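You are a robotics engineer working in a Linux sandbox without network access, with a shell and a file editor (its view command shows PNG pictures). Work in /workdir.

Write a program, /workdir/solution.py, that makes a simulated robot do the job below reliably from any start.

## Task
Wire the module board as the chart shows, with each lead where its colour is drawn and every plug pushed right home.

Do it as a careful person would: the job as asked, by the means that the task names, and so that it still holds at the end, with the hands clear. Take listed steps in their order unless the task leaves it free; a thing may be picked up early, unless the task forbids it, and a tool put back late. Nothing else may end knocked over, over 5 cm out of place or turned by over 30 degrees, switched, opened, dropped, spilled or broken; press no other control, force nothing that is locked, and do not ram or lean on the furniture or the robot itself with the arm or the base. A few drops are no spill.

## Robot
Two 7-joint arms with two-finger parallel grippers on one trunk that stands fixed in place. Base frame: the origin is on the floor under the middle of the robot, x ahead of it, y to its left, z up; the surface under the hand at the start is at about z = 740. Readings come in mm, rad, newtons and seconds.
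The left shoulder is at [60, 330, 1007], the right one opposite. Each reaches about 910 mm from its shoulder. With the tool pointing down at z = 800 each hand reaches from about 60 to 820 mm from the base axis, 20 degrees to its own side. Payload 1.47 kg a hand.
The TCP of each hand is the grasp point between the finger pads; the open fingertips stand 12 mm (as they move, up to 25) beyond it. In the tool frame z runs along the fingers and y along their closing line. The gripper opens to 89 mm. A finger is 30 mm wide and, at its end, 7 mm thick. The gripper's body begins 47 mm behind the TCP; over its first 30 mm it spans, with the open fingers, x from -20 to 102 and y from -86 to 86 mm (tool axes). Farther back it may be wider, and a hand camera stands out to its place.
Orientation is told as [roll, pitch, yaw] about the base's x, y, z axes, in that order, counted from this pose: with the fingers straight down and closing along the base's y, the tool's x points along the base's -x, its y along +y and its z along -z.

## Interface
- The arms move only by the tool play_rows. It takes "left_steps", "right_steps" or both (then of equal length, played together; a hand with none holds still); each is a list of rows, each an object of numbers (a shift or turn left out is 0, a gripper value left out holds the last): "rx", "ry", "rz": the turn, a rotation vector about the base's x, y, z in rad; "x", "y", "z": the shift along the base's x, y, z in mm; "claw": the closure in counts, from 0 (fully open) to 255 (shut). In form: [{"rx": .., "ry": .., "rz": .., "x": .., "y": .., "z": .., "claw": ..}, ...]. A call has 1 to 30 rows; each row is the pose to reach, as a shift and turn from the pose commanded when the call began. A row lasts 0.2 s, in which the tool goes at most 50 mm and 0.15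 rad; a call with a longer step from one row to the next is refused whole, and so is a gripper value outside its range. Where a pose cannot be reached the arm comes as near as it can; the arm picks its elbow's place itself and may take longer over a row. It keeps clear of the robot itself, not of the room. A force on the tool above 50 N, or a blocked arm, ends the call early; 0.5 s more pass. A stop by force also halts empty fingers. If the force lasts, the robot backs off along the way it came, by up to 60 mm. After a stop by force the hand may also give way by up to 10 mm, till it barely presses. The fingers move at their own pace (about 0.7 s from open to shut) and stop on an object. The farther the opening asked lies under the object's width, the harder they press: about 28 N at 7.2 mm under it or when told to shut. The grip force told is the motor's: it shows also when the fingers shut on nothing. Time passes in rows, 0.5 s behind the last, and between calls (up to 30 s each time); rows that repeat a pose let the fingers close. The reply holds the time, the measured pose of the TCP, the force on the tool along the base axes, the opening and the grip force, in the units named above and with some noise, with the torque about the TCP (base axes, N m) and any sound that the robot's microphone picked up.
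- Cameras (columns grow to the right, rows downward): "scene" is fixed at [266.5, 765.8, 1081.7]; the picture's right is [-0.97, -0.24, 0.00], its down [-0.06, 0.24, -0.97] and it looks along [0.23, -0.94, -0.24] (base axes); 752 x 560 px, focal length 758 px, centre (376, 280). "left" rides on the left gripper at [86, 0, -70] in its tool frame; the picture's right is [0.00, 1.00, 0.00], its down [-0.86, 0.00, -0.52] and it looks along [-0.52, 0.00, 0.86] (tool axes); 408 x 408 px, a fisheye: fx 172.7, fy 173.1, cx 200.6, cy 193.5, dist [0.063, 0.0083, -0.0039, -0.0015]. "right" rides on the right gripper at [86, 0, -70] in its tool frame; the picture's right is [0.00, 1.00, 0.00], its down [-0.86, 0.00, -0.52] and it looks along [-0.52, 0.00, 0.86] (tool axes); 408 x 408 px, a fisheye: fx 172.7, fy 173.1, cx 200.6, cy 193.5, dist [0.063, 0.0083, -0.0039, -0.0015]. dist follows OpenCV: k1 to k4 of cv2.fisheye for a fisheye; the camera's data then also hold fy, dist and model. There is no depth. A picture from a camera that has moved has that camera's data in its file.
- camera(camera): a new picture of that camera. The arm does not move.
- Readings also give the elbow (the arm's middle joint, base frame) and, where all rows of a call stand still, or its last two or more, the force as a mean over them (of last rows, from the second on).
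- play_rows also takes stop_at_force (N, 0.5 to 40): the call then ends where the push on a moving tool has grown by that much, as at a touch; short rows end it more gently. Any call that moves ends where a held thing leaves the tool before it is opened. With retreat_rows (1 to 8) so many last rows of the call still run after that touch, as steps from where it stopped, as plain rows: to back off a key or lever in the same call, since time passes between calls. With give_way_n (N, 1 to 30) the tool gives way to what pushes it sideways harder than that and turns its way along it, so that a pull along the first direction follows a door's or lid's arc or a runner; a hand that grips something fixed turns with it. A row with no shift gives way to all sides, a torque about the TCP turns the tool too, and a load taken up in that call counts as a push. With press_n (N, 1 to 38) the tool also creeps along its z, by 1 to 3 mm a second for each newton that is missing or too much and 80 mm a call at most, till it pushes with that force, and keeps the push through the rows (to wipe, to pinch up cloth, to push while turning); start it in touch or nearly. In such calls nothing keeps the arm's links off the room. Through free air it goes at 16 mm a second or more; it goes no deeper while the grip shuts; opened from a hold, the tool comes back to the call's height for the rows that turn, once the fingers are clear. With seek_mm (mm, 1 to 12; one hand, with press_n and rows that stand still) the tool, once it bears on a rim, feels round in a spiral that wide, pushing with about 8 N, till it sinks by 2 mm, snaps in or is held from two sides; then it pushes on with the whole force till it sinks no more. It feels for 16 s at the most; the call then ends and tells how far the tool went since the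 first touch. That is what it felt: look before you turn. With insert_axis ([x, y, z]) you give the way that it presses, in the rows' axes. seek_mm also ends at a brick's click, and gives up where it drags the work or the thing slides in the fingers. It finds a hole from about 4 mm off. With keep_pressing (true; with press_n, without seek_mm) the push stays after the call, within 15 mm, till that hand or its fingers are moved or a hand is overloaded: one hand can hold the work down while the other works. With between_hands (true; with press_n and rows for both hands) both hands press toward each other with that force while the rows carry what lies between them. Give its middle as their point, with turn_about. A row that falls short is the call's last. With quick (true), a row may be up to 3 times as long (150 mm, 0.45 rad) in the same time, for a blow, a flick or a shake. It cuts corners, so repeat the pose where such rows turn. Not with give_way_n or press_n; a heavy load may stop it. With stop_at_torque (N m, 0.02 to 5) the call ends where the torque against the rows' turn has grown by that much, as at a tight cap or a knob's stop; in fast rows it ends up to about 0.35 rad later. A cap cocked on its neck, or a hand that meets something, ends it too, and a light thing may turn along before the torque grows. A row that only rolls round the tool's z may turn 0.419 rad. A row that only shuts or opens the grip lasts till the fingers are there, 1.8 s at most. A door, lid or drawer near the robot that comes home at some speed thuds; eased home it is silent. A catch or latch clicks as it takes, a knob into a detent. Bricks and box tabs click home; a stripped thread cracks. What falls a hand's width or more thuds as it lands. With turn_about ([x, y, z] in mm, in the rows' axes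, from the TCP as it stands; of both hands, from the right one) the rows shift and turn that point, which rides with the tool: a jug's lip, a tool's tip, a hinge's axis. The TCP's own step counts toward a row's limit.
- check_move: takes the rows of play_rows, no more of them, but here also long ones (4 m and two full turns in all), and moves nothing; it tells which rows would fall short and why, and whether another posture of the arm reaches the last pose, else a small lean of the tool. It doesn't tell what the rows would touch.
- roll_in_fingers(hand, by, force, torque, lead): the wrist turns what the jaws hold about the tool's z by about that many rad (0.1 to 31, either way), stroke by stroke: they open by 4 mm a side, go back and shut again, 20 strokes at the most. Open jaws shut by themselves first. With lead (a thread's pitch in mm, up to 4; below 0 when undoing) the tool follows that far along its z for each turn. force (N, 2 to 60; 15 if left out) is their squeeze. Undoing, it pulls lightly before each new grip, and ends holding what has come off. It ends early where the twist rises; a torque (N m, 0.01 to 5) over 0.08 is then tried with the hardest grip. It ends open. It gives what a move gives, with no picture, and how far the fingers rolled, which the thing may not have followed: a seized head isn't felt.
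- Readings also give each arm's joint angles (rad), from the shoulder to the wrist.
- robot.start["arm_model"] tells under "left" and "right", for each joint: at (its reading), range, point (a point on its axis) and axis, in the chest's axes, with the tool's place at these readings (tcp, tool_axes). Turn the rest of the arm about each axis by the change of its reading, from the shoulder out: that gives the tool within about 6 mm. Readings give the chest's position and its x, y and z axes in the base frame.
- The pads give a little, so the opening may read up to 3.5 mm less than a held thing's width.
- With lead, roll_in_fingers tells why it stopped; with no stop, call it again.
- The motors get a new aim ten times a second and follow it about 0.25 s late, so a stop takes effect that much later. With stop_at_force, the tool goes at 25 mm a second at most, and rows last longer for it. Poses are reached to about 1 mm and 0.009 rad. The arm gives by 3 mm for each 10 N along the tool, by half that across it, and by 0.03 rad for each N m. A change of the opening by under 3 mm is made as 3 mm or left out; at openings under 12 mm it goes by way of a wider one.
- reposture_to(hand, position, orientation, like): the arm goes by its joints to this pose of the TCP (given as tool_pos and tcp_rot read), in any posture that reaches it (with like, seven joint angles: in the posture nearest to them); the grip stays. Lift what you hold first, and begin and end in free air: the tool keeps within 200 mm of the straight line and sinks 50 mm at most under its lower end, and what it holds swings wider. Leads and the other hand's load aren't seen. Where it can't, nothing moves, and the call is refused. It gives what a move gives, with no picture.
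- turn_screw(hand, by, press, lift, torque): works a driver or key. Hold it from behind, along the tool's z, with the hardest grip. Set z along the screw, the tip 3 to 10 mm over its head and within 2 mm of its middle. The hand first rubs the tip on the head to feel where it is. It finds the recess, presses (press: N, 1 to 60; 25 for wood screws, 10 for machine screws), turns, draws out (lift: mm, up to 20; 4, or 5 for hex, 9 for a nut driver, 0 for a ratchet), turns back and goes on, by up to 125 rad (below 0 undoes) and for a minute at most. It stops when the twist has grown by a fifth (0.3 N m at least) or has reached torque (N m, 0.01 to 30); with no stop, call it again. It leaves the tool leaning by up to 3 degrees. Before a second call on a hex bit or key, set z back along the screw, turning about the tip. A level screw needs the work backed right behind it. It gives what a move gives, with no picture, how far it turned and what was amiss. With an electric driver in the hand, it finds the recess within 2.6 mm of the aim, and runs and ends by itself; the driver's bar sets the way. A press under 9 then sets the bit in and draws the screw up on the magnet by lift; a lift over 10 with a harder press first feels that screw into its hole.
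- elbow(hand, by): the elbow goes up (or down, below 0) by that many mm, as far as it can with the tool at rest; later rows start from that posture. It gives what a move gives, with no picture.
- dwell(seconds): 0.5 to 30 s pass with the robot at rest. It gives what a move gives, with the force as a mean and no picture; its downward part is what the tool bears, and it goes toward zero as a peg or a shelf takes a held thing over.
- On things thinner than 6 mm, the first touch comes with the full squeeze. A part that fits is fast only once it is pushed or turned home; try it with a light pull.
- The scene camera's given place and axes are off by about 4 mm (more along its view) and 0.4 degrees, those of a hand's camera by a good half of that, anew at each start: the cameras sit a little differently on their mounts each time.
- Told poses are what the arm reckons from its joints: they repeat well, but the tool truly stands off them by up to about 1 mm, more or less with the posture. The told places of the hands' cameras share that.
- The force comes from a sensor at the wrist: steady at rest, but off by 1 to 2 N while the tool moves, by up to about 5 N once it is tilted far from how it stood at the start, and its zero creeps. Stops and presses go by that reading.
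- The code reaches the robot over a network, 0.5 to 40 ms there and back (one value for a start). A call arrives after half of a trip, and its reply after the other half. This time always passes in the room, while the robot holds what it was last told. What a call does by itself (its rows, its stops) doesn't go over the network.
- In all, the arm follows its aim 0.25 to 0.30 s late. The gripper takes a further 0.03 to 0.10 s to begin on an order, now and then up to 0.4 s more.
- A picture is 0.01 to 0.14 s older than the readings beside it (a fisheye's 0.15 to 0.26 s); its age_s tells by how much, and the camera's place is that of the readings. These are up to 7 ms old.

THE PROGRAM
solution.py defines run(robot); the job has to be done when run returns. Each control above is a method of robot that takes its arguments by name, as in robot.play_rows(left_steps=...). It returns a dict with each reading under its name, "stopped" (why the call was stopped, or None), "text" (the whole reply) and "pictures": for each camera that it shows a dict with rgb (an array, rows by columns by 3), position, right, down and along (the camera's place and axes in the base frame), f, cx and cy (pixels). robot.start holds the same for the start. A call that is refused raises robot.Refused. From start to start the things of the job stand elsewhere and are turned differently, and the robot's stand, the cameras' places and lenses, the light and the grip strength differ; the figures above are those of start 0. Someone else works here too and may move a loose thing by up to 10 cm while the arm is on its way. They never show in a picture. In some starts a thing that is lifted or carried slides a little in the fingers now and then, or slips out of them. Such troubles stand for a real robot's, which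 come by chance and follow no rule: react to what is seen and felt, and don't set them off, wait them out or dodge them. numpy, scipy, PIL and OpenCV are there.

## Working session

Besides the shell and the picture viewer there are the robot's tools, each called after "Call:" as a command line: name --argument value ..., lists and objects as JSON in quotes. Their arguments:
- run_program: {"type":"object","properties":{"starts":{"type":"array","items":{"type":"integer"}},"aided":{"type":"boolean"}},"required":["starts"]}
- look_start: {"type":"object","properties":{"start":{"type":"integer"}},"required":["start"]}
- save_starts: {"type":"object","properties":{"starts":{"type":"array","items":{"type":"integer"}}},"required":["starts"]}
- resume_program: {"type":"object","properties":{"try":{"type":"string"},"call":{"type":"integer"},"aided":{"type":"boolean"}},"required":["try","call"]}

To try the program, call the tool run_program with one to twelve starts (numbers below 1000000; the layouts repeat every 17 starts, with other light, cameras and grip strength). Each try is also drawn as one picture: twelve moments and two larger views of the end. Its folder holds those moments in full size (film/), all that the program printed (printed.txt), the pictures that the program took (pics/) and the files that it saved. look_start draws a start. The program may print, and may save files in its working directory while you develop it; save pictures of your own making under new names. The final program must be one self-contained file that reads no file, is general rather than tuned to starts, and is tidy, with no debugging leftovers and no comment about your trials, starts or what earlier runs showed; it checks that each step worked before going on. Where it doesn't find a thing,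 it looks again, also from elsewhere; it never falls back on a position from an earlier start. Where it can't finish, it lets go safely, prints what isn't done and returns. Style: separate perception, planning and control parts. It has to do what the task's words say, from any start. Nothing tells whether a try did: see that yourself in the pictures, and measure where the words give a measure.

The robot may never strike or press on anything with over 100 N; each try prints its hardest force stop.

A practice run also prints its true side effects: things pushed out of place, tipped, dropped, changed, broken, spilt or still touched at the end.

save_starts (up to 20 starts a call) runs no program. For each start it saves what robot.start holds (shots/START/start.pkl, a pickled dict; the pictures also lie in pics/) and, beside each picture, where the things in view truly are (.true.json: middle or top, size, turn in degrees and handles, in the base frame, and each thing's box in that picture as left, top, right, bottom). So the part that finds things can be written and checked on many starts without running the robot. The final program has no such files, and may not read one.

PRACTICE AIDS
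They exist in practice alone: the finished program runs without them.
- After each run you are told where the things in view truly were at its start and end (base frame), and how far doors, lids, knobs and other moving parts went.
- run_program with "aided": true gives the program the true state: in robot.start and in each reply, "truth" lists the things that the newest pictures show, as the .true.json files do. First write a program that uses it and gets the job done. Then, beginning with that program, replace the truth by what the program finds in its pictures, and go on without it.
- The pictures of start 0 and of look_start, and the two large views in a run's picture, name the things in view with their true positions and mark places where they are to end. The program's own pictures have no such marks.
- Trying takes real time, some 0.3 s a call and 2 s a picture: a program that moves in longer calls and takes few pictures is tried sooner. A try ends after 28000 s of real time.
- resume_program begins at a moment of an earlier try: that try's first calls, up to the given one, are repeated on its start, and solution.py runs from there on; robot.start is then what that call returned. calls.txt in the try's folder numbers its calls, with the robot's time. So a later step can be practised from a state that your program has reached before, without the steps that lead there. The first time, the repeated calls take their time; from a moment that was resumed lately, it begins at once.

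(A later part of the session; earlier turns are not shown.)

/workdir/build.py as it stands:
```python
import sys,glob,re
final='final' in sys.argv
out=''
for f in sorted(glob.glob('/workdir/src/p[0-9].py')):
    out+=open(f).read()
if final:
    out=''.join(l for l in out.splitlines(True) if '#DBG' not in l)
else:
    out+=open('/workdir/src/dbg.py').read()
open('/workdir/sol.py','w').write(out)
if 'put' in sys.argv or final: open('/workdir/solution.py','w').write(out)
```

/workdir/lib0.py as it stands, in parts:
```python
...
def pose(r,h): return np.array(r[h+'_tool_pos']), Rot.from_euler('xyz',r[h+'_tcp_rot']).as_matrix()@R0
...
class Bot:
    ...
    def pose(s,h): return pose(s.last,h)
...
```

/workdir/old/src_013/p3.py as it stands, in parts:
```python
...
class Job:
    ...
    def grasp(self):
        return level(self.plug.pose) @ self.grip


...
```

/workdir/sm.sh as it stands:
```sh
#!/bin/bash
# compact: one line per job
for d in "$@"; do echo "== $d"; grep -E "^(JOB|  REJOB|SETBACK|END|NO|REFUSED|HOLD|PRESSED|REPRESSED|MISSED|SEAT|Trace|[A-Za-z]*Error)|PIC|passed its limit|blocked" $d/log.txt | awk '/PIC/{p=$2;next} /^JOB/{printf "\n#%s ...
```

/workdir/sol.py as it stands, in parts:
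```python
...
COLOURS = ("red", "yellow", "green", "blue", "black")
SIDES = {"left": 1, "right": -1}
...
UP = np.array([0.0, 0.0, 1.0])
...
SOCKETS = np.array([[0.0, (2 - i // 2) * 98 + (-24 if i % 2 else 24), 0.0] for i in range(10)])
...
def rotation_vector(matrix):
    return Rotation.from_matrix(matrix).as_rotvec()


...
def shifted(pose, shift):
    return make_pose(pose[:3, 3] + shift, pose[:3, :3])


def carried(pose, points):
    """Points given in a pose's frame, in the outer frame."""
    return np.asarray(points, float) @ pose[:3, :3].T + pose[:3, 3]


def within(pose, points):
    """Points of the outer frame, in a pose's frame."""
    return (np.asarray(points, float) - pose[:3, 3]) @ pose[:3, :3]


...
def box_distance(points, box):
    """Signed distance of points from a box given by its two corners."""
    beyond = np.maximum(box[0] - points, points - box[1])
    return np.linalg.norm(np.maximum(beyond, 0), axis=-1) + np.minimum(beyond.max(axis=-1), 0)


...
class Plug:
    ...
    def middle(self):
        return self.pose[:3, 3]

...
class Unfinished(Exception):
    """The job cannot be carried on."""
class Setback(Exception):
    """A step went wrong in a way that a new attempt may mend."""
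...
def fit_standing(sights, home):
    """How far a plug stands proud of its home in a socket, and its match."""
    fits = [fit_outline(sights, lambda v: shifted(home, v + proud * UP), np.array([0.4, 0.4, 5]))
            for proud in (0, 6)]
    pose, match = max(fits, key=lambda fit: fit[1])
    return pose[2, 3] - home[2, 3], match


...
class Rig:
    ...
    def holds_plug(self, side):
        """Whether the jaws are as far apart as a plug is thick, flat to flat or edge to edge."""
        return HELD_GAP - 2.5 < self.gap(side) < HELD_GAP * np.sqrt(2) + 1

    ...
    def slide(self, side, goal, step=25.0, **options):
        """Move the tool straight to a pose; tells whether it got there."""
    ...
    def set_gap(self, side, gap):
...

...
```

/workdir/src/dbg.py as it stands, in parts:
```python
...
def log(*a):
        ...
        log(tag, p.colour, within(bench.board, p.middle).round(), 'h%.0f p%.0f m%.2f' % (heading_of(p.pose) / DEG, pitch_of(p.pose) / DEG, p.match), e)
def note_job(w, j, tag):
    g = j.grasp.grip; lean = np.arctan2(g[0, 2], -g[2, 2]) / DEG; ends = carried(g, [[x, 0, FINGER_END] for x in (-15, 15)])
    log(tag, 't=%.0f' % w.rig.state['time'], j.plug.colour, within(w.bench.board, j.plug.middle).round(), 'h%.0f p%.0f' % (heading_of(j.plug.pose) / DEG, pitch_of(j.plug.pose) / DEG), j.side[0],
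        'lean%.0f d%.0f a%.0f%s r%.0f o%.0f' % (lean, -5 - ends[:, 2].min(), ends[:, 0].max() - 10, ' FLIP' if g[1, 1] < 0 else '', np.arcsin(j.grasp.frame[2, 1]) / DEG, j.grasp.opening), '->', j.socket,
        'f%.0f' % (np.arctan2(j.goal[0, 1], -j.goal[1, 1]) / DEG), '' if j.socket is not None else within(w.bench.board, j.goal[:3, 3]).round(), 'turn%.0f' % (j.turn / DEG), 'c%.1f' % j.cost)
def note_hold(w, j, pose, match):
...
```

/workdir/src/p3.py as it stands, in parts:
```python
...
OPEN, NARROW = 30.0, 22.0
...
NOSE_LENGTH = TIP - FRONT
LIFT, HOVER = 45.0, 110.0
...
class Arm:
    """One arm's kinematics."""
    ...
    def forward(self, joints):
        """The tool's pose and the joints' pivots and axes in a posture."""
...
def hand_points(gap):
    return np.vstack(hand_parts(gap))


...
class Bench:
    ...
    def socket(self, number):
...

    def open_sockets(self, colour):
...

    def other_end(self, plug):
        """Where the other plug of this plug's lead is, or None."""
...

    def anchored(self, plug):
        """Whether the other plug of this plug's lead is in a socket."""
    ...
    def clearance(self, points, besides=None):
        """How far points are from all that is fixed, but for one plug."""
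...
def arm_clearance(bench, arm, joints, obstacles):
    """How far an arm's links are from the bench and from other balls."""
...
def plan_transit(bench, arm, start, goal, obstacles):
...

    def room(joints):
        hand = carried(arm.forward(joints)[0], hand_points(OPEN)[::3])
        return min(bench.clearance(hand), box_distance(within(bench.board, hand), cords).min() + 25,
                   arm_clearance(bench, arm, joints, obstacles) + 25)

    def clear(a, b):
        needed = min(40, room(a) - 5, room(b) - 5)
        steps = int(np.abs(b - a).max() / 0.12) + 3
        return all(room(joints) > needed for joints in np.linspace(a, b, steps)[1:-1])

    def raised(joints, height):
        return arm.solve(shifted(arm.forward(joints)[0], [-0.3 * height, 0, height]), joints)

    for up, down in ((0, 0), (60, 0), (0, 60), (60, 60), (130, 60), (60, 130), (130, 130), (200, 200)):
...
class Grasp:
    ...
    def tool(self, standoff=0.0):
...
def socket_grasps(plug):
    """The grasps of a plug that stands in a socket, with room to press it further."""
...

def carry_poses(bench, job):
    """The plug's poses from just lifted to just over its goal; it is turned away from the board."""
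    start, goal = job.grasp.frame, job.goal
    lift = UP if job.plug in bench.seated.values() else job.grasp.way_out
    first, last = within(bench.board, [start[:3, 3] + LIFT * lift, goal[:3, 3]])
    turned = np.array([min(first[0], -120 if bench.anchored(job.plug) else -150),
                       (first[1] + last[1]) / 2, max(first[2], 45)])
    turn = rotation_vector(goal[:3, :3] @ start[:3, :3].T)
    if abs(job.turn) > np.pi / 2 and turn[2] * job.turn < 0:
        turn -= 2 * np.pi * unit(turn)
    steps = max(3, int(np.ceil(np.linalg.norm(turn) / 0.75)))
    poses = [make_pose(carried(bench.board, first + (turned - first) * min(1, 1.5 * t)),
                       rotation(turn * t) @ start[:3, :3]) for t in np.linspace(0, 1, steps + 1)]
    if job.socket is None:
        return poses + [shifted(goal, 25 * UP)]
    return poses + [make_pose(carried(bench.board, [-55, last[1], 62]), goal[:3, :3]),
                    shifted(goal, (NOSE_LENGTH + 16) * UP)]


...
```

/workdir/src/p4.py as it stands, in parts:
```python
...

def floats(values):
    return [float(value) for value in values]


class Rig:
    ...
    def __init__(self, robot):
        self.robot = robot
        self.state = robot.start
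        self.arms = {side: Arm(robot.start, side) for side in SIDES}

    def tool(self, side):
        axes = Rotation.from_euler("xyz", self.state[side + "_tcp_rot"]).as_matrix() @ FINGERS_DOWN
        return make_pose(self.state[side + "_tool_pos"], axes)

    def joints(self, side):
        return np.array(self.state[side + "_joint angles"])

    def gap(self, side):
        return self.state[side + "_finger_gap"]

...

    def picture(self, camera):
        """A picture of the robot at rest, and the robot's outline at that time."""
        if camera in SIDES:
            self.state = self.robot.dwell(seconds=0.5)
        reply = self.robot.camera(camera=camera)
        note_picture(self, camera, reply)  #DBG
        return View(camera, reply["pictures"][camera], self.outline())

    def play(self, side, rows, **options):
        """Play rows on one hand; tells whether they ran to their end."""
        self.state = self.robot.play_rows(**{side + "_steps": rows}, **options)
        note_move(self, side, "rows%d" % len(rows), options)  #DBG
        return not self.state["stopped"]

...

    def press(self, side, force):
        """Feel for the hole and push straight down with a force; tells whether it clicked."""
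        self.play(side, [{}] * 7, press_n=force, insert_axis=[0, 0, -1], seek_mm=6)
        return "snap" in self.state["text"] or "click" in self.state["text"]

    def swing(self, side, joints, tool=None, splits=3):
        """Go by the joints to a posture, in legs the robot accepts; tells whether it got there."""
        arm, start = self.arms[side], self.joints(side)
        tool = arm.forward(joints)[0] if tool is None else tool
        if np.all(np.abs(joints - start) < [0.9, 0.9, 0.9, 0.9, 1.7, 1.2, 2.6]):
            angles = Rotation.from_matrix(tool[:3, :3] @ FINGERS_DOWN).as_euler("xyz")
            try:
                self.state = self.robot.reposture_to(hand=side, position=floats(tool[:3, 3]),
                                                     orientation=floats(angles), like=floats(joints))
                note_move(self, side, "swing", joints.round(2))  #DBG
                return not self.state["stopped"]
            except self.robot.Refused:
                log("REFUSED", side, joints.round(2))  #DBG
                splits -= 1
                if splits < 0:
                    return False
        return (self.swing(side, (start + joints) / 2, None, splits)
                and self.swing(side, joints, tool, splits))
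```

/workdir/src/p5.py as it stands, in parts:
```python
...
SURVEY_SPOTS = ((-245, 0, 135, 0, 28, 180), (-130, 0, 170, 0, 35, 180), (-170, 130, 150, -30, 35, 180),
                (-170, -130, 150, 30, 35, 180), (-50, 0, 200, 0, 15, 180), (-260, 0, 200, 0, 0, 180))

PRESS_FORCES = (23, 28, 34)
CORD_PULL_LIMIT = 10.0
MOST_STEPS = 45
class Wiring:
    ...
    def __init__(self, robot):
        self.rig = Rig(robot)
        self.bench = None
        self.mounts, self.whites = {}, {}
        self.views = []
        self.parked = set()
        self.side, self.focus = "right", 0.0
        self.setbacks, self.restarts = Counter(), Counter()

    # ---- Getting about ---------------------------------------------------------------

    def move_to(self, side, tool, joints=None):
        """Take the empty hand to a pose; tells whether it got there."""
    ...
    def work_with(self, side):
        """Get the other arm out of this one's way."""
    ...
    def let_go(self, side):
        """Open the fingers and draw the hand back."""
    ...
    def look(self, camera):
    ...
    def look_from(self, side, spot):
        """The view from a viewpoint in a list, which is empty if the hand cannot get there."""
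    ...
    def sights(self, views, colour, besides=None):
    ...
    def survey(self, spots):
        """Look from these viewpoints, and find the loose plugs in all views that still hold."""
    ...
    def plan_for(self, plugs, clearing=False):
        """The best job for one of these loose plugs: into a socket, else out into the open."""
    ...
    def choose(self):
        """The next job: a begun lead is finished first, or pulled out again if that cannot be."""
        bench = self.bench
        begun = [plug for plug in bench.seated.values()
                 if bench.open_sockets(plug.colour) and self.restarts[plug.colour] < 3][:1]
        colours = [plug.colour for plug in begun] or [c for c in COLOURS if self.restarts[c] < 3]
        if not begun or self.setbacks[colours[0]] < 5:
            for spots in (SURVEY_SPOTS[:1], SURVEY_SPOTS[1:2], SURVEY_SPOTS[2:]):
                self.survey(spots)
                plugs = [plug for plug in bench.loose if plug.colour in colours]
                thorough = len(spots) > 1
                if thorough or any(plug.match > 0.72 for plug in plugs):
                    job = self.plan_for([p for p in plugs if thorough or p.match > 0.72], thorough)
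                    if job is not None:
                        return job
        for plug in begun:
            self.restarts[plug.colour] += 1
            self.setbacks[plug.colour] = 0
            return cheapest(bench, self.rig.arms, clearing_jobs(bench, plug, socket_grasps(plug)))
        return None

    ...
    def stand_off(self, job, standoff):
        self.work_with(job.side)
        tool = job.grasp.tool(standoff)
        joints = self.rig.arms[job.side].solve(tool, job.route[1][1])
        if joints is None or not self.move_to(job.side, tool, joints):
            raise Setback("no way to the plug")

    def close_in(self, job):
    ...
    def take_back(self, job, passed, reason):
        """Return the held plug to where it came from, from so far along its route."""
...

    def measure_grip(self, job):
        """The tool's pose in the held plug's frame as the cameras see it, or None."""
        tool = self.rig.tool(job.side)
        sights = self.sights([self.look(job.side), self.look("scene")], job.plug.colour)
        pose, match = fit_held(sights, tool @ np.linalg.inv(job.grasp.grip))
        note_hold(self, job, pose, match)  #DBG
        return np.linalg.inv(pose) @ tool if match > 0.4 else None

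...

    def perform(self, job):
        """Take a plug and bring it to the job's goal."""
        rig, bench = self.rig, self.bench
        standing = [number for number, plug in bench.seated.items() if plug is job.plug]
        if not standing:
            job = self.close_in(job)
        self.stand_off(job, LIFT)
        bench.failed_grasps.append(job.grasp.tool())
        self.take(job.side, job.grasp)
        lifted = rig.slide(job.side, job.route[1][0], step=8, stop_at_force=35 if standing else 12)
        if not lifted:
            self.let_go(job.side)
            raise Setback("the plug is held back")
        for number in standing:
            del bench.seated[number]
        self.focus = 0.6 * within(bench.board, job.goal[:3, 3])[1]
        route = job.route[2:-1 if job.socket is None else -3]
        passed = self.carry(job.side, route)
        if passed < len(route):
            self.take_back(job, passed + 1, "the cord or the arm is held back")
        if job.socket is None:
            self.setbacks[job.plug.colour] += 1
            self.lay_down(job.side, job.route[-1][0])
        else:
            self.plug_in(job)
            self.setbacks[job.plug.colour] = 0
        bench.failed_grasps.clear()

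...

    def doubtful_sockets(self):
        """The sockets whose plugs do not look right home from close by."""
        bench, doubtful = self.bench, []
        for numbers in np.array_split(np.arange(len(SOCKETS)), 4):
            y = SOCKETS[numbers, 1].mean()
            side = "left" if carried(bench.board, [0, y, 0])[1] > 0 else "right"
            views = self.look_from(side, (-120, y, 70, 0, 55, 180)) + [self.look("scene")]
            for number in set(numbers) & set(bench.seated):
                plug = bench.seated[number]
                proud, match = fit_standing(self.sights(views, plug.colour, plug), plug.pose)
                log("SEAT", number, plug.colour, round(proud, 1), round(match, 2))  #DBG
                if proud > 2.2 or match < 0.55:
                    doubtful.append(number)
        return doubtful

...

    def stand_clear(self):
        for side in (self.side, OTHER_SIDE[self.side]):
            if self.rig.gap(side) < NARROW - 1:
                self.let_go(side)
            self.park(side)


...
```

```bash
cd /workdir && cp -r src old/src_014 && grep -h -o "heard:[^|]*" runs/01[3-4]*/log.txt | sort | uniq -c; grep -h "^SEAT" runs/014*/log.txt | awk '{printf "%s/%s ", $4,$5}'; echo; python3 - <<'E'
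import re
p='/workdir/src/p4.py'; s=open(p).read()
s=s.replace('''        self.arms = {side: Arm(robot.start, side) for side in SIDES}

''','''        self.arms = {side: Arm(robot.start, side) for side in SIDES}
        self.sounds = Counter()

    def listen(self, reply):
        """Count the sounds that a reply tells of, and hand it on."""
        for line in reply["text"].splitlines():
            if line.startswith("heard"):
                self.sounds.update(sound for sound in (SNAP, POP) if sound in line)
        return reply

''')
s=s.replace('''def floats(values):''','''SNAP, POP = "snap", "pop"
SEEKING_FORCE, SEATING_FORCE, PUSH_LIMIT = 12.0, 15.0, 29.0


def floats(values):''')
s=s.replace('''            self.state = self.robot.dwell(seconds=0.5)
        reply = self.robot.camera(camera=camera)
''','''            self.rest()
        reply = self.listen(self.robot.camera(camera=camera))
''')
s=s.replace('''    def picture(self, camera):''','''    def rest(self):
        self.state = self.listen(self.robot.dwell(seconds=0.5))

    def picture(self, camera):''')
s=s.replace('''self.state = self.robot.play_rows(**{side + "_steps": rows}, **options)''','''self.state = self.listen(self.robot.play_rows(**{side + "_steps": rows}, **options))''')
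a=s.index('    def press(self'); b=s.index('    def swing(')
s=s[:a]+'''    def nudge(self, side, shift):
        """Shift the tool's aim a little and rest there, so that the force reads as a mean."""
        self.play(side, [dict(zip("xyz", floats(shift)))] * 3)

    def seek(self, side):
        """Feel for the hole below the held plug; tells whether the nose sank in."""
        return not self.play(side, [{}] * 7, press_n=SEEKING_FORCE, insert_axis=[0, 0, -1], seek_mm=6)

    def push(self, side, idle_force):
        """Push the held plug down, yielding sideways, and ease off; tells whether it snapped in."""
        snaps = self.sounds[SNAP]
        for _ in range(14):
            force = self.force(side) - idle_force
            snapped = self.sounds[SNAP] > snaps
            if force[2] > (SEATING_FORCE if snapped else PUSH_LIMIT) or np.hypot(*force[:2]) > 20:
                break
            self.nudge(side, np.r_[np.clip(0.25 * force[:2], -1.5, 1.5), -2.5])
        for _ in range(5):
            force = self.force(side) - idle_force
            if force[2] < 4:
                break
            self.nudge(side, np.r_[np.clip(0.15 * force[:2], -1.5, 1.5), 0.36 * force[2]])
        return self.sounds[SNAP] > snaps

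    def is_caught(self, side):
        """Whether the held plug resists being moved to either side, as it does in a socket."""
        across, forces = self.tool(side)[:3, 1], []
        for shift in (3, -6, 3):
            self.nudge(side, shift * across)
            forces.append(self.force(side) @ across)
        return forces[1] - forces[0] > 6

'''+s[b:]
s=s.replace('''                self.state = self.robot.reposture_to(hand=side, position=floats(tool[:3, 3]),
                                                     orientation=floats(angles), like=floats(joints))
''','''                self.state = self.listen(self.robot.reposture_to(
                    hand=side, position=floats(tool[:3, 3]), orientation=floats(angles),
                    like=floats(joints)))
''')
open(p,'w').write(s)

p='/workdir/src/p3.py'; s=open(p).read()
a=s.index('def carry_poses('); b=s.index('    turn = rotation_vector(goal')
s=s[:a]+'''def turning_place(bench, job, first, last):
    """Where a plug is stood on its nose; from there a lead's free end trails clear of the board."""
    height = max(first[2], 45)
    if job.socket is None or bench.anchored(job.plug):
        return np.array([min(first[0], -120), (first[1] + last[1]) / 2, height])
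    other = bench.other_end(job.plug)
    trailing = first if other is None else within(bench.board, other.middle)
    return np.array([-180, last[1] + np.clip(0.3 * (last[1] - trailing[1]), -60, 60), height])


def carry_poses(bench, job):
    """The plug's poses from just lifted to just over its goal; it is turned away from the board."""
    start, goal = job.grasp.frame, job.goal
    lift = UP if job.plug in bench.seated.values() else job.grasp.way_out
    first, last = within(bench.board, [start[:3, 3] + LIFT * lift, goal[:3, 3]])
    turned = turning_place(bench, job, first, last)
'''+s[b:]
s=s.replace('''    def clear(a, b):
        needed = min(40, room(a) - 5, room(b) - 5)
        steps = int(np.abs(b - a).max() / 0.12) + 3
''','''    def clear(a, b):
        needed = min(40, room(a) - 5, room(b) - 5)
        steps = int(np.abs(b - a).max() / 0.12) + 3
''')
open(p,'w').write(s)
E
```

```text
      9 heard: pop
     60 heard: snap
      1 heard: thud
6.3/0.79 7.7/0.83 7.4/0.75 6.2/0.86 8.0/0.79 5.7/0.81 4.6/0.56 5.1/0.81 6.1/0.79 0.8/0.82 6.9/0.79 7.4/0.79 6.2/0.65 7.9/0.81 7.5/0.81 8.2/0.85 -1.1/0.79 4.3/0.76 4.2/0.79 1.5/0.7 5.3/0.78 4.3/0.48 -0.3/0.02 5.1/0.72 1.9/0.66 1.7/0.73 -0.9/0.78 -0.1/0.76 1.5/0.75 1.4/0.8 5.7/0.8 1.5/0.81 1.5/0.8 6.9/0.76 5.1/0.68 1.0/0.75 0.0/0.74 1.0/0.69 4.6/0.76 6.5/0.77 2.0/0.74 1.2/0.73 5.6/0.84 7.3/0.73 6.5/0.81 0.3/0.74 
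```

```bash
cd /workdir && python3 - <<'E'
p='/workdir/src/p5.py'; s=open(p).read()
s=s.replace("PRESS_FORCES = (23, 28, 34)\n","")
a=s.index('    def measure_grip('); b=s.index('    def perform(')
s=s[:a]+'''    def grip_afresh(self, side, plug):
        """Take a new, square hold of a plug that stands in its socket; tells whether it is there."""
        rig, grasp = self.rig, socket_grasps(plug)[0]
        rig.set_gap(side, grasp.opening)
        rig.slide(side, grasp.tool(), step=5, stop_at_force=10)
        rig.rest()
        idle_force = rig.force(side)
        rig.set_gap(side, 0)
        return rig.holds_plug(side), idle_force

    def press_again(self, side, plug):
        """Draw a plug a little way out of its socket and push it in anew; tells whether it snapped."""
        rig = self.rig
        for _ in range(2):
            there, idle_force = self.grip_afresh(side, plug)
            if not there:
                return False
            if rig.push(side, idle_force):
                return True
            log("REPRESS no snap")  #DBG
            start = rig.tool(side)[2, 3]
            for _ in range(10):
                if rig.tool(side)[2, 3] < start + 2.5:
                    rig.nudge(side, np.r_[np.clip(0.25 * (rig.force(side) - idle_force)[:2], -1.5, 1.5), 2])
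            if rig.push(side, idle_force):
                return True
        return False

    def plug_in(self, job):
        """Take the held plug from just over its socket right home."""
        rig, side, home = self.rig, job.side, job.route[-1][0]
        plug = Plug(job.plug.colour, job.goal)
        self.look(side), note_hold(self, job, rig.tool(side) @ np.linalg.inv(job.grasp.grip), 0)  #DBG
        rig.rest()
        idle_force = rig.force(side)
        rig.slide(side, shifted(home, (NOSE_LENGTH + 1.5) * UP), step=4, stop_at_force=6)
        found = rig.holds_plug(side) and rig.seek(side)
        snapped = found and rig.push(side, idle_force)
        log("PRESSED", snapped, found, (rig.tool(side)[:3, 3] - home[:3, 3]).round(1))  #DBG
        if not snapped and not (found and rig.is_caught(side)):
            rig.slide(side, job.route[-2][0], step=6)
            self.take_back(job, len(job.route) - 2, "the plug did not find its socket")
        snapped = snapped or self.press_again(side, plug)
        there = rig.holds_plug(side)
        self.let_go(side)
        if not there:
            raise Setback("the plug did not stay in its socket")
        self.bench.seated[job.socket] = plug
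        if not snapped:
            self.unsure.add(job.socket)

'''+s[b:]
s=s.replace('''        route = job.route[2:-1 if job.socket is None else -3]
''','''        route = job.route[2:-1]
''')
s=s.replace('''        self.setbacks, self.restarts = Counter(), Counter()
''','''        self.setbacks, self.restarts = Counter(), Counter()
        self.unsure = set()
''')
a=s.index('    def doubtful_sockets('); b=s.index('    def stand_clear(')
s=s[:a]+'''    def inspect(self):
        """Doubt the sockets that do not show their plugs from close by."""
        bench = self.bench
        for numbers in np.array_split(np.arange(len(SOCKETS)), 4):
            y = SOCKETS[numbers, 1].mean()
            side = "left" if carried(bench.board, [0, y, 0])[1] > 0 else "right"
            views = self.look_from(side, (-120, y, 70, 0, 55, 180)) + [self.look("scene")]
            for number in set(numbers) & set(bench.seated):
                plug = bench.seated[number]
                proud, match = fit_standing(self.sights(views, plug.colour, plug), plug.pose)
                log("SEAT", number, plug.colour, round(proud, 1), round(match, 2))  #DBG
                if match < 0.45:
                    self.unsure.add(number)

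    def try_again_at(self, number):
        """Press a seated plug once more, and strike it off if the socket proves empty."""
        plug = self.bench.seated[number]
        grasp = socket_grasps(plug)[0]
        for side in sorted(SIDES, key=lambda side: -SIDES[side] * plug.middle[1]):
            self.work_with(side)
            if self.move_to(side, grasp.tool(LIFT + 15)):
                self.rig.slide(side, grasp.tool(24))
                if self.press_again(side, plug) or not self.rig.holds_plug(side):
                    self.unsure.discard(number)
                if not self.rig.holds_plug(side):
                    del self.bench.seated[number]
                log("REPRESSED", number, number not in self.unsure, number in self.bench.seated)  #DBG
                self.let_go(side)
                self.views = []
                return

    def wire(self):
        """Work until every socket has its plug and has passed inspection, or nothing more helps."""
        bench = self.bench
        for _ in range(MOST_STEPS):
            job = self.choose() if len(bench.seated) < len(SOCKETS) else None
            if job is None:
                count = len(bench.seated)
                self.inspect()
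                for number in sorted(self.unsure & set(bench.seated)):
                    self.try_again_at(number)
                if len(bench.seated) == len(SOCKETS):
                    return
                if len(bench.seated) == count:
                    self.restarts.update(c for c in COLOURS if bench.open_sockets(c))
                    if all(self.restarts[c] >= 3 for c in COLOURS if bench.open_sockets(c)):
                        return
                self.views, self.focus = [], -self.focus
                continue
            note_job(self, job, "JOB")  #DBG
            pops = self.rig.sounds[POP]
            try:
                self.perform(job)
            except Setback as setback:
                log("SETBACK", setback)  #DBG
                self.setbacks[job.plug.colour] += 1
            if self.rig.sounds[POP] > pops:
                log("NO: POP heard")  #DBG

'''+s[b:]
s=s.replace('''        if joints is None or not self.move_to(job.side, tool, joints):
            raise Setback("no way to the plug")
''','''        if joints is None or not self.move_to(job.side, tool, joints):
            raise Setback("no way to the plug")
''')
s=s.replace('''            for spots in (SURVEY_SPOTS[:1], SURVEY_SPOTS[1:2], SURVEY_SPOTS[2:]):
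                self.survey(spots)
                plugs = [plug for plug in bench.loose if plug.colour in colours]
                thorough = len(spots) > 1
                if thorough or any(plug.match > 0.72 for plug in plugs):
                    job = self.plan_for([p for p in plugs if thorough or p.match > 0.72], thorough)
                    if job is not None:
                        return job
''','''            for spots, sure, clearing in ((SURVEY_SPOTS[:1], 0.72, False), (SURVEY_SPOTS[1:2], 0.72, True),
                                          (SURVEY_SPOTS[2:], 0.0, True)):
                self.survey(spots)
                job = self.plan_for([plug for plug in bench.loose
                                     if plug.colour in colours and plug.match > sure], clearing)
                if job is not None:
                    return job
''')
open(p,'w').write(s)

p='/workdir/src/p3.py'; s=open(p).read()
s=s.replace('''    def clear(a, b):
        needed = min(40, room(a) - 5, room(b) - 5)
''','''    def clear(a, b):
        slack = 20 if np.abs(b - a).max() < 0.5 else 5
        needed = min(40, room(a) - slack, room(b) - slack)
''')
open(p,'w').write(s)

p='/workdir/src/dbg.py'; s=open(p).read()
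s=s.replace('''def note_job(w, j, tag):
''','''def note_job(w, j, tag):
    if w.rig.state['time'] > 1150: raise Unfinished('debug time limit')
''')
open(p,'w').write(s)
E
python3 build.py put; grep -n "NO WAY" -B4 runs/014*/log.txt | sed -e 's/ q \[[^]]*\]//' -e 's/ el \[[^]]*\]//' | cut -c1-200 | head -20
```

```text
runs/014_start12/log.txt-147-SURVEY black [-172.  130.  -29.] h95 p-0 m0.78 err [-1.6 -1.6 -0.1] tilt 90
runs/014_start12/log.txt-148-SURVEY black [-58.  12. -29.] h-34 p-0 m0.77 err [-0.2 -1.1 -3.1] tilt 90
runs/014_start12/log.txt-149-   t=150.5 l swing [430.9  85.1 890.4] F [-0.4 -1.4 -0.5] gap 30.0 dq0.02 
runs/014_start12/log.txt-150-  PIC 31 left
runs/014_start12/log.txt:151:NO WAY left [ 433. -175.  890.] 0
--
runs/014_start12/log.txt-263-   t=252.8 r swing [498.4   4.8 882.2] F [-0.1 -0.6  0.2] gap 29.6 dq0.00 
runs/014_start12/log.txt-264-  PIC 50 right
runs/014_start12/log.txt-265-CLOSE black [-68. -13. -22.] h151 p34 m0.83 err [-2.   1.7 -4.4] tilt 58
runs/014_start12/log.txt-266-  REJOB t=254 black [-68. -13. -22.] h151 p34 r lean30 d0 a0 r0 o30 -> 9 f0  turn29 c2.1
runs/014_start12/log.txt:267:NO WAY right [518.  -4. 824.] 1
--
runs/014_start12/log.txt-287-   t=265.4 r swing [520.9  -5.6 820.7] F [-0.2 -0.2 -0.1] gap 29.6 dq0.03 
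runs/014_start12/log.txt-288-  PIC 54 right
runs/014_start12/log.txt-289-CLOSE black [-67. -13. -21.] h151 p34 m0.86 err [-1.9  1.7 -3.1] tilt 58
runs/014_start12/log.txt-290-  REJOB t=266 black [-67. -13. -21.] h151 p34 r lean30 d5 a0 r0 o30 -> 9 f0  turn30 c1.3
runs/014_start12/log.txt:291:NO WAY right [520.  -6. 821.] 1
--
runs/014_start12/log.txt-306-   t=275.3 r swing [501.7   5.  881.2] F [ 0.3 -0.5  0.8] gap 29.6 dq0.01 
runs/014_start12/log.txt-307-  PIC 57 right
```

```bash
cd /workdir && python3 - <<'E'
p='/workdir/src/p3.py'; s=open(p).read()
a=s.index('    def room(joints):'); b=s.index('    def raised(')
s=s[:a]+'''    def room(joints):
        hand = carried(arm.forward(joints)[0], hand_points(OPEN)[::3])
        return np.array([bench.clearance(hand), box_distance(within(bench.board, hand), cords).min(),
                         arm_clearance(bench, arm, joints, obstacles)])

    def clear(a, b):
        length = np.abs(b - a).max()
        slack = [8, 30, 8] if length < 0.5 else 5
        needed = np.minimum([40, 15, 15], np.minimum(room(a), room(b)) - slack)
        between = np.linspace(a, b, int(length / 0.12) + 3)[1:-1]
        return all((room(joints) > needed).all() for joints in between)

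'''+s[b:]
open(p,'w').write(s)
p='/workdir/src/p5.py'; s=open(p).read()
s=s.replace('''            pops = self.rig.sounds[POP]
''','')
s=s.replace('''            if self.rig.sounds[POP] > pops:
                log("NO: POP heard")  #DBG
''','''            if self.rig.sounds.pop(POP, 0):
                log("NO: POP heard")  #DBG
                self.unsure.update(bench.seated)
''')
s=s.replace('''            if rig.push(side, idle_force):
                return True
        return False
''','''            rig.sounds.pop(POP, 0)
            if rig.push(side, idle_force):
                return True
        return False
''')
s=s.replace('''            del bench.seated[number]
        self.focus''','''            del bench.seated[number]
            rig.sounds.pop(POP, 0)
        self.focus''')
open(p,'w').write(s)
E
python3 build.py put; python3 -c "import sol"
```

```text
(no output)
```

Call:
run_program --starts '[1,2,3,5]' --aided true

```text
start 1: the program ran to its end; ended at 1157 s after 850 calls; force stops 0; side effects: none; picture: runs/016_start1/film.png
truly, at the start (base frame, mm): red lead middle [400.0, 339.0, 743.0]; red plug middle [503.0, 342.0, 747.0], turned -101.0 degrees; red plug middle [494.0, 297.0, 747.0], turned -101.0 degrees; yellow lead middle [456.0, 50.0, 743.0]; yellow plug middle [557.0, 31.0, 747.0], turned -110.0 degrees; yellow plug middle [540.0, -11.0, 747.0], turned -114.0 degrees; green lead middle [407.0, -72.0, 743.0]; green plug middle [509.0, -66.0, 747.0], turned -100.0 degrees; green plug middle [501.0, -112.0, 747.0], turned -100.0 degrees; black lead middle [443.0, 190.0, 743.0]; black plug middle [540.0, 225.0, 747.0], turned -83.0 degrees; black plug middle [545.0, 179.0, 747.0], turned -84.0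 degrees; blue lead middle [426.0, 148.0, 745.0]; blue plug middle [531.0, 131.0, 747.0], turned -106.0 degrees; blue plug middle [509.0, 98.0, 747.0], turned -108.0 degrees
truly, at the end (base frame, mm): red lead middle [659.0, 293.0, 812.0]; red plug middle [652.0, 222.0, 788.0], turned 91.0 degrees; red plug middle [652.0, 320.0, 788.0], turned 105.0 degrees; yellow lead middle [684.0, 204.0, 854.0]; yellow plug middle [653.0, 272.0, 788.0], turned -165.0 degrees; yellow plug middle [652.0, 124.0, 788.0], turned 90.0 degrees; green lead middle [686.0, 1.0, 846.0]; green plug middle [652.0, 76.0, 788.0], turned 106.0 degrees; green plug middle [652.0, -72.0, 788.0], turned 120.0 degrees; black lead middle [686.0, -80.0, 859.0]; black plug middle [652.0, -22.0, 788.0], turned 91.0 degrees; black plug middle [652.0, -120.0, 788.0], turned 0.0 degrees; blue lead middle [579.0, 22.0, 745.0]; blue plug middle [518.0, 104.0, 747.0], turned 26.0 degrees; blue plug middle [536.0, 110.0, 747.0], turned 39.0 degrees; spacer pillar middle [447.0, 625.0, 762.0], turned -90.0 degrees
The wiring is not finished: debug time limit

start 2: the program ran to its end; ended at 1212 s after 959 calls; force stops 1, the hardest at 50 N; side effects: none; picture: runs/016_start2/film.png
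truly, at the start (base frame, mm): red lead middle [382.0, 270.0, 743.0]; red plug middle [485.0, 275.0, 747.0], turned -100.0 degrees; red plug middle [477.0, 230.0, 747.0], turned -100.0 degrees; yellow lead middle [361.0, -34.0, 743.0]; yellow plug middle [462.0, -11.0, 747.0], turned -91.0 degrees; yellow plug middle [462.0, -57.0, 747.0], turned -90.0 degrees; green lead middle [332.0, -157.0, 743.0]; green plug middle [427.0, -119.0, 747.0], turned -81.0 degrees; green plug middle [434.0, -164.0, 747.0], turned -81.0 degrees; black lead middle [370.0, 178.0, 743.0]; black plug middle [472.0, 181.0, 747.0], turned -101.0 degrees; black plug middle [463.0, 136.0, 747.0], turned -101.0 degrees; blue lead middle [406.0, 13.0, 744.0]; blue plug middle [480.0, 84.0, 747.0], turned -59.0 degrees; blue plug middle [504.0, 44.0, 747.0], turned -60.0 degrees; spacer pillar middle [397.0, 575.0, 762.0], turned -90.0 degrees
truly, at the end (base frame, mm): red lead middle [442.0, 179.0, 749.0]; red plug middle [539.0, 164.0, 747.0], turned -113.0 degrees; red plug middle [511.0, 206.0, 749.0], turned -129.0 degrees; yellow lead middle [567.0, 35.0, 760.0]; yellow plug middle [564.0, -64.0, 749.0], turned 86.0 degrees; yellow plug middle [539.0, -61.0, 747.0], turned -161.0 degrees; green lead middle [361.0, -178.0, 744.0]; green plug middle [438.0, -123.0, 748.0], turned -61.0 degrees; green plug middle [457.0, -140.0, 747.0], turned -51.0 degrees; black lead middle [615.0, -90.0, 810.0]; black plug middle [602.0, -72.0, 790.0], turned 88.0 degrees; black plug middle [602.0, -170.0, 788.0], turned 74.0 degrees; blue lead middle [596.0, 44.0, 807.0]; blue plug middle [601.0, -24.0, 797.0], turned 90.0 degrees; blue plug middle [602.0, 124.0, 788.0], turned 52.0 degrees;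 spacer pillar middle [397.0, 575.0, 762.0], turned -90.0 degrees
The wiring is not finished: debug time limit

start 3: the program ran to its end; ended at 930 s after 709 calls; force stops 0; side effects: none; picture: runs/016_start3/film.png
truly, at the start (base frame, mm): red lead middle [361.0, 349.0, 743.0]; red plug middle [463.0, 334.0, 747.0], turned -111.0 degrees; red plug middle [447.0, 291.0, 747.0], turned -111.0 degrees; yellow lead middle [354.0, -18.0, 743.0]; yellow plug middle [445.0, 30.0, 747.0], turned -75.0 degrees; yellow plug middle [457.0, -14.0, 747.0], turned -75.0 degrees; green lead middle [407.0, -161.0, 743.0]; green plug middle [498.0, -112.0, 747.0], turned -74.0 degrees; green plug middle [510.0, -156.0, 747.0], turned -74.0 degrees; black lead middle [414.0, 268.0, 743.0]; black plug middle [514.0, 239.0, 747.0], turned -122.0 degrees; black plug middle [490.0, 200.0, 747.0], turned -122.0 degrees; blue lead middle [381.0, 140.0, 743.0]; blue plug middle [484.0, 144.0, 747.0], turned -101.0 degrees; blue plug middle [475.0, 99.0, 747.0], turned -101.0 degrees; thumb nut middle [487.0, 625.0, 747.0], turned -90.0 degrees
truly, at the end (base frame, mm): red lead middle [609.0, 294.0, 816.0]; red plug middle [603.0, 320.0, 791.0], turned 150.0 degrees; red plug middle [602.0, 222.0, 788.0], turned 90.0 degrees; yellow lead middle [603.0, 172.0, 820.0]; yellow plug middle [602.0, 272.0, 788.0], turned 165.0 degrees; yellow plug middle [602.0, 124.0, 788.0], turned 90.0 degrees; green lead middle [569.0, 12.0, 859.0]; green plug middle [602.0, 76.0, 788.0], turned -74.0 degrees; green plug middle [602.0, -72.0, 788.0], turned 91.0 degrees; black lead middle [639.0, -83.0, 841.0]; black plug middle [602.0, -22.0, 788.0], turned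 75.0 degrees; black plug middle [602.0, -120.0, 788.0], turned 0.0 degrees; blue lead middle [640.0, 103.0, 866.0]; blue plug middle [602.0, 26.0, 788.0], turned 135.0 degrees; blue plug middle [602.0, 174.0, 788.0], turned 90.0 degrees; spacer pillar middle [397.0, 625.0, 762.0], turned -90.0 degrees
The board is wired.

start 5: the program ran to its end; ended at 1197 s after 904 calls; force stops 0; side effects: none; picture: runs/016_start5/film.png
truly, at the start (base frame, mm): red lead middle [419.0, 220.0, 743.0]; red plug middle [515.0, 180.0, 747.0], turned -126.0 degrees; red plug middle [488.0, 143.0, 747.0], turned -126.0 degrees; yellow lead middle [424.0, -142.0, 743.0]; yellow plug middle [527.0, -139.0, 747.0], turned -101.0 degrees; yellow plug middle [518.0, -184.0, 747.0], turned -101.0 degrees; green lead middle [463.0, -281.0, 743.0]; green plug middle [562.0, -255.0, 747.0], turned -88.0 degrees; green plug middle [564.0, -300.0, 747.0], turned -88.0 degrees; black lead middle [430.0, 65.0, 743.0]; black plug middle [532.0, 63.0, 747.0], turned -105.0 degrees; black plug middle [521.0, 18.0, 747.0], turned -105.0 degrees; blue lead middle [415.0, -41.0, 743.0]; blue plug middle [517.0, -28.0, 747.0], turned -95.0 degrees; blue plug middle [513.0, -73.0, 747.0], turned -95.0 degrees
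truly, at the end (base frame, mm): red lead middle [692.0, 129.0, 872.0]; red plug middle [652.0, 72.0, 788.0], turned 127.0 degrees; red plug middle [652.0, 170.0, 790.0], turned 106.0 degrees; yellow lead middle [685.0, 51.0, 855.0]; yellow plug middle [652.0, 122.0, 788.0], turned -167.0 degrees; yellow plug middle [652.0, -26.0, 788.0], turned 90.0 degrees; green lead middle [497.0, -244.0, 744.0]; green plug middle [588.0, -237.0, 747.0], turned -54.0 degrees; green plug middle [567.0, -312.0, 747.0], turned -118.0 degrees; black lead middle [618.0, -189.0, 832.0]; black plug middle [652.0, -172.0, 789.0], turned 179.0 degrees; black plug middle [652.0, -270.0, 788.0], turned 152.0 degrees; blue lead middle [696.0, -47.0, 858.0]; blue plug middle [652.0, -124.0, 788.0], turned 137.0 degrees; blue plug middle [652.0, 24.0, 788.0], turned 90.0 degrees; spacer pillar middle [447.0, 475.0, 762.0], turned -90.0 degrees
The wiring is not finished: debug time limit
```

```bash
cd /workdir; W=300 ./sm.sh runs/016_start3 runs/016_start5
```

```text
== runs/016_start3

#14 t=65 green [-105 -212 -29] h16 p-0 r lean30 d0 a0 r0 o30 -> 8 f0 turn165 c4.2 |OK True [-1.1 -0.5 -2.1] |NO WAY right [432 127 890] 0 |NO WAY left [433 -133 890] 0
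#26 t=150 green
#28 t=185 blue [-127 -1 -29] h-11 p-0 l lean30 d0 a0 r0 o30 -> 3 f0 turn-169 c4.8 |OK True [-1.4 -0.3 -1 ]
#33 t=240 blue [-93 50 -23] h179 p24 l lean30 d5 a0 r0 o30 -> 6 f0 turn1 c0.5 |OK True [0.3 -0.1 -1 ]
#38 t=286 yellow [-145 -113 -29] h15 p-0 l lean30 d0 a0 r0 o30 -> 4 f0 turn-195 c5.1 |OK True [0 -0.2 -1.9]
#43 t=340 yellow [-113 2 -25] h176 p18 l lean30 d5 a0 r0 o30 -> 1 f-15 turn-11 c0.9 |REFUSED left [0.42 -0 0.07 2.82 0.48 -0.33 -0.2 ] |OK True [-0 -0.4 -0.4]
#48 t=387 black [-89 141 -29] h-32 p-0 l lean30 d0 a0 r0 o30 -> 7 f-15 turn197 c6.6 |OK True [-1.1 -0.4 -0.2]
#53 t=443 black [-87 -148 -29] h3 p-11 r lean44 d0 a7 FLIP r0 o30 -> 9 f0 turn-183 c10.9 |PRESSED False False [3.4 -2.7 15 ] |SETBACK the plug did not find its socket
#58 t=515 black [-92 -150 -24] h168 p20 l lean30 d5 a0 r0 o30 -> 9 f0 turn12 c0.9 |OK True [-0.3 -0.5 -0.4]
#63 t=570 red [-156 192 -29] h-21 p-0 l lean30 d0 a0 r0 o30 -> 2 f0 turn-159 c5.2 |OK True [-0.9 -0.2 -0.4]
#68 t=618 red [-78 349 -29] h104 p-0 l lean30 d0 a0 r0 o30 -> 0 f-30 turn46 c2.6 |PRESSED False True [-0.1 1.2 0.2]
#75 t=769 green
#79 t=806 green [-201 -178 -29] h-177 p-0 l lean30 d0 a0 r0 o30 -> 5 f15 turn12 c3.9 |OK True [-1 -0.8 0.3]
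#84 t=856 green [-162 -7 -25] h-142 p16 l lean30 d5 a0 r0 o30 -> 8 f0 turn-38 c0.6 |OK True [-3 -0.6 1.4] S0:3.6/0.81 S1:0.1/0.68 S2:0.4/0.73 S3:0.9/0.74 S4:5.8/0.79 S5:0.9/0.81 S6:4.4/0.78 S7:6.5/0.71 S8:1.6/0.77 S9:0.9/0.65 |END real=886

== runs/016_start5

#14 t=71 blue [-140 -23 -29] h-5 p-0 r lean30 d0 a0 r0 o30 -> 3 f0 turn-175 c4.6 |OK True [0.1 0.4 -0.6]
#19 t=129 blue [-101 39 -22] h175 p24 r lean30 d5 a0 r0 o30 -> 6 f0 turn5 c0.7 |OK True [-1.1 0.4 -0.8]
#24 t=176 yellow [-134 -133 -29] h-11 p-0 r lean30 d0 a0 r0 o30 -> 4 f0 turn-169 c4.9 |OK True [0.1 0.2 -0.9]
#29 t=234 yellow [-106 -45 -29] h-135 p-0 l lean14 d0 a0 r0 o30 -> 1 f15 turn-30 c3.6 |PRESSED False True [-0.4 0.7 3.1]
#34 t=319 green [-90 -204 -29] h2 p-0 r lean30 d0 a0 r0 o30 -> 8 f0 turn178 c4.1 |PRESSED False True [-0.9 0.5 3.5] |SETBACK the plug did not find its socket
#39 t=394 red [-165 193 -29] h-36 p-0 l lean30 d0 a0 r0 o30 -> 0 f-15 turn-159 c4.8 |REFUSED left [0.68 0.14 0.03 2.52 1.57 -0.25 0.96] |PRESSED False True [-2 0.9 2.1] |REFUSED left [0.56 0.12 -0 2.5 1.61 0.03 1.47] |SETBACK the plug did not find its socket
#44 t=470 red [-164 189 -24] h-45 p21 l lean30 d5 a0 r0 o30 -> 0 f15 turn-120 c3.6 |OK True [-0.6 0.3 -0.4]
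#49 t=518 red [-80 196 -21] h-174 p28 l lean30 d5 a0 r0 o30 -> 2 f0 turn-6 c0.6 |OK True [0.9 0.8 -1.2]
#54 t=563 black [-120 113 -29] h-15 p-0 r lean30 d0 a0 r0 o30 -> 7 f0 turn195 c5.9 |PRESSED False True [0 0.6 3.8] |SETBACK the plug did not find its socket
#59 t=643 black [-116 109 -25] h13 p21 l lean30 d5 a0 r0 o30 -> 7 f-15 turn152 c3.7 |PRESSED False True [0.9 0.8 1.3] |SETBACK the plug did not find its socket
#64 t=726 green [-78 -267 -29] h-14 p-0 r lean30 d0 a0 r0 o30 -> 8 f0 turn-166 c4.4 |PRESSED False True [-0.5 0.6 3.7] |SETBACK the plug did not find its socket
#69 t=803 green [-63 -186 -29] h29 p-0 r lean30 d0 a0 r0 o30 -> 8 f-15 turn136 c4.8 |PRESSED False True [-1.7 0.8 2.8] |SETBACK the plug did not find its socket
#74 t=874 black [-83 -69 -29] h-32 p-0 r lean30 d0 a0 r0 o30 -> 7 f15 turn-133 c6.0 |PRESSED False True [-0.5 0.5 3.2] |SETBACK the plug did not find its socket
#79 t=948 black [-134 9 -29] h18 p-0 l lean30 d0 a0 r0 o30 -> 7 f0 turn162 c4.7 |PRESSED False True [-0.9 0.8 5 ]
#84 t=1062 black [-73 -61 -27] h128 p11 r lean14 d5 a0 r0 o30 -> 9 f-30 turn22 c3.2 |PRESSED False True [0.3 -2.4 9.7] |END real=1070
```

```bash
cd /workdir && cat > lg.sh <<'E'
#!/bin/bash
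# lg.sh dir from to : trimmed log between sim times
awk -v a=$2 -v b=$3 '{if(match($0,/t=[0-9.]+/)){t=substr($0,RSTART+2,RLENGTH-2)+0}; if(t>=a&&t<=b)print}' $1/log.txt | grep -v "${4:-XXXX}" | sed -e 's/ q \[[^]]*\]//' -e 's/ el \[[^]]*\]//' -e "s/'insert_axis': \[0, 0, -1\], //" -e 's/the [a-z]* tool went since the first touch:/went/' -e 's/stopped in row [0-9]* ([a-z]* hand):/STOP/' -e 's/; the commanded pose.*//' -e 's/the force on the tool changed by as much as was asked/force/' -e 's/it sank and bears again, or is held from two sides/sank/' -e 's/  */ /g' -e 's/\[ /[/g' -e 's/ \]/]/g' -e 's/ gap / g/' | cut -c1-200
E
./lg.sh runs/016_start5 345 378 "swing"; echo; ./lg.sh runs/016_start5 205 228 "swing\|SURVEY"
```

```text
 PIC 37 right
 HOLD2 g13.9 est [0. 0. 0.] [-0. -0.] m0.00 true [-0.4 -0.1 0.2] tilt 1
 t=351.4 r rows4 [628.2 -222.2 821.] F [-0.3 0.4 -1.1] g13.9 {'stop_at_force': 6} 
 t=354.8 r rows7 [627. -221.9 807.8] F [-2.25 -0.11 4.74] g13.9 {'press_n': 12.0, 'seek_mm': 6} went [-1.1, 0.4, -6.6]|STOP sank
 t=355.9 r rows3 [626.8 -221.9 807.7] F [-2.19 0.01 4.25] g13.9 
 t=357.1 r rows3 [626.7 -222. 807.6] F [-1.73 -0.05 7.34] g13.9 
 t=358.3 r rows3 [626.5 -222. 807.4] F [-3.03 -0.26 10.45] g13.9 
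 t=359.5 r rows3 [626.2 -221.8 807.3] F [-3.02 -0.24 13.86] g13.9 
 t=360.7 r rows3 [626.2 -221.7 807.2] F [-4.1 -0.39 16.78] g13.9 
 t=361.9 r rows3 [626.2 -221.7 806.9] F [-3.89 -0.28 20.89] g13.9 
 t=363.0 r rows3 [626. -221.8 806.6] F [-3.09 -0.06 23.57] g13.9 
 t=364.2 r rows3 [626. -221.9 806.3] F [-2.25 0.19 25.87] g13.9 
 t=365.4 r rows3 [626. -222. 806.1] F [-1.28 0.57 28.22] g13.9 
 t=366.6 r rows3 [626.5 -221.9 806.4] F [6.3 0.62 12.64] g13.9 
 t=367.8 r rows3 [627.1 -221.9 806.6] F [8.94 2.44 4.31] g13.9 
 t=369.0 r rows3 [627.2 -221.9 806.8] F [7.92 2.24 1.93] g13.9 
PRESSED False True [-0.9 0.5 3.5]
 t=370.1 r rows3 [627.3 -222.2 806.8] F [8.05 4.46 1.5] g13.9 
 t=371.3 r rows3 [627.3 -221.6 806.9] F [7.52 -0.64 2.43] g13.9 
 t=372.5 r rows3 [627.3 -221.8 806.9] F [7.91 1.7 1.86] g13.9 
 t=374.2 r rows5 [623.3 -223.5 831.1] F [-0.1 0.5 -1.] g13.9 

 PIC 27 right
 HOLD2 g13.9 est [0. 0. -0.] [0. 0.] m0.00 true [0.9 0.4 1.3] tilt 0
 t=209.1 r rows4 [627.9 -25.8 820.7] F [-0.3 0.5 -0.9] g13.9 {'stop_at_force': 6} 
 t=212.3 r rows7 [627.3 -25.5 808.4] F [-1.28 0.1 4.64] g13.9 {'press_n': 12.0, 'seek_mm': 6} went [-1.1, 0.1, -6.6]|STOP sank
 t=213.5 r rows3 [627.2 -25.5 808.3] F [-2.24 -0.74 4.67] g13.9 
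 t=214.7 r rows3 [627.1 -25.4 808.2] F [-4.07 -1.57 8.07] g13.9 
 t=215.8 r rows3 [627. -25.5 808.1] F [-3.71 -1.5 10.15] g13.9 
 t=217.0 r rows3 [626.8 -25.6 807.9] F [-3.94 -1.03 13.64] g13.9 
 t=218.2 r rows3 [626.7 -25.7 807.7] F [-3.31 -0.88 15.81] g13.9 
 t=219.4 r rows3 [626.7 -25.8 807.5] F [-3.45 -1. 19.25] g13.9 
 t=220.6 r rows3 [626.7 -25.8 807.3] F [-3.06 -0.77 21.32] g13.9 
 t=221.8 r rows3 [626.8 -25.7 807.2] F [-4.5 -1.54 24.12] g13.9 
 t=222.9 r rows3 [626.7 -25.8 806.9] F [-3.05 -1.41 26.95] g13.9 
 t=224.1 r rows3 [627.5 -25.9 801.7] F [0.92 0.38 23.67] g13.9 heard: snap
 t=225.3 r rows3 [627.7 -26. 801.9] F [8.08 4.73 9.12] g13.9 
 t=226.5 r rows3 [627.9 -26.1 802.1] F [8.99 5.4 3.75] g13.9 
 t=227.7 r rows3 [628.2 -26.2 802.4] F [6.77 3.57 2.64] g13.9 
PRESSED True True [0.1 0.2 -0.9]
```

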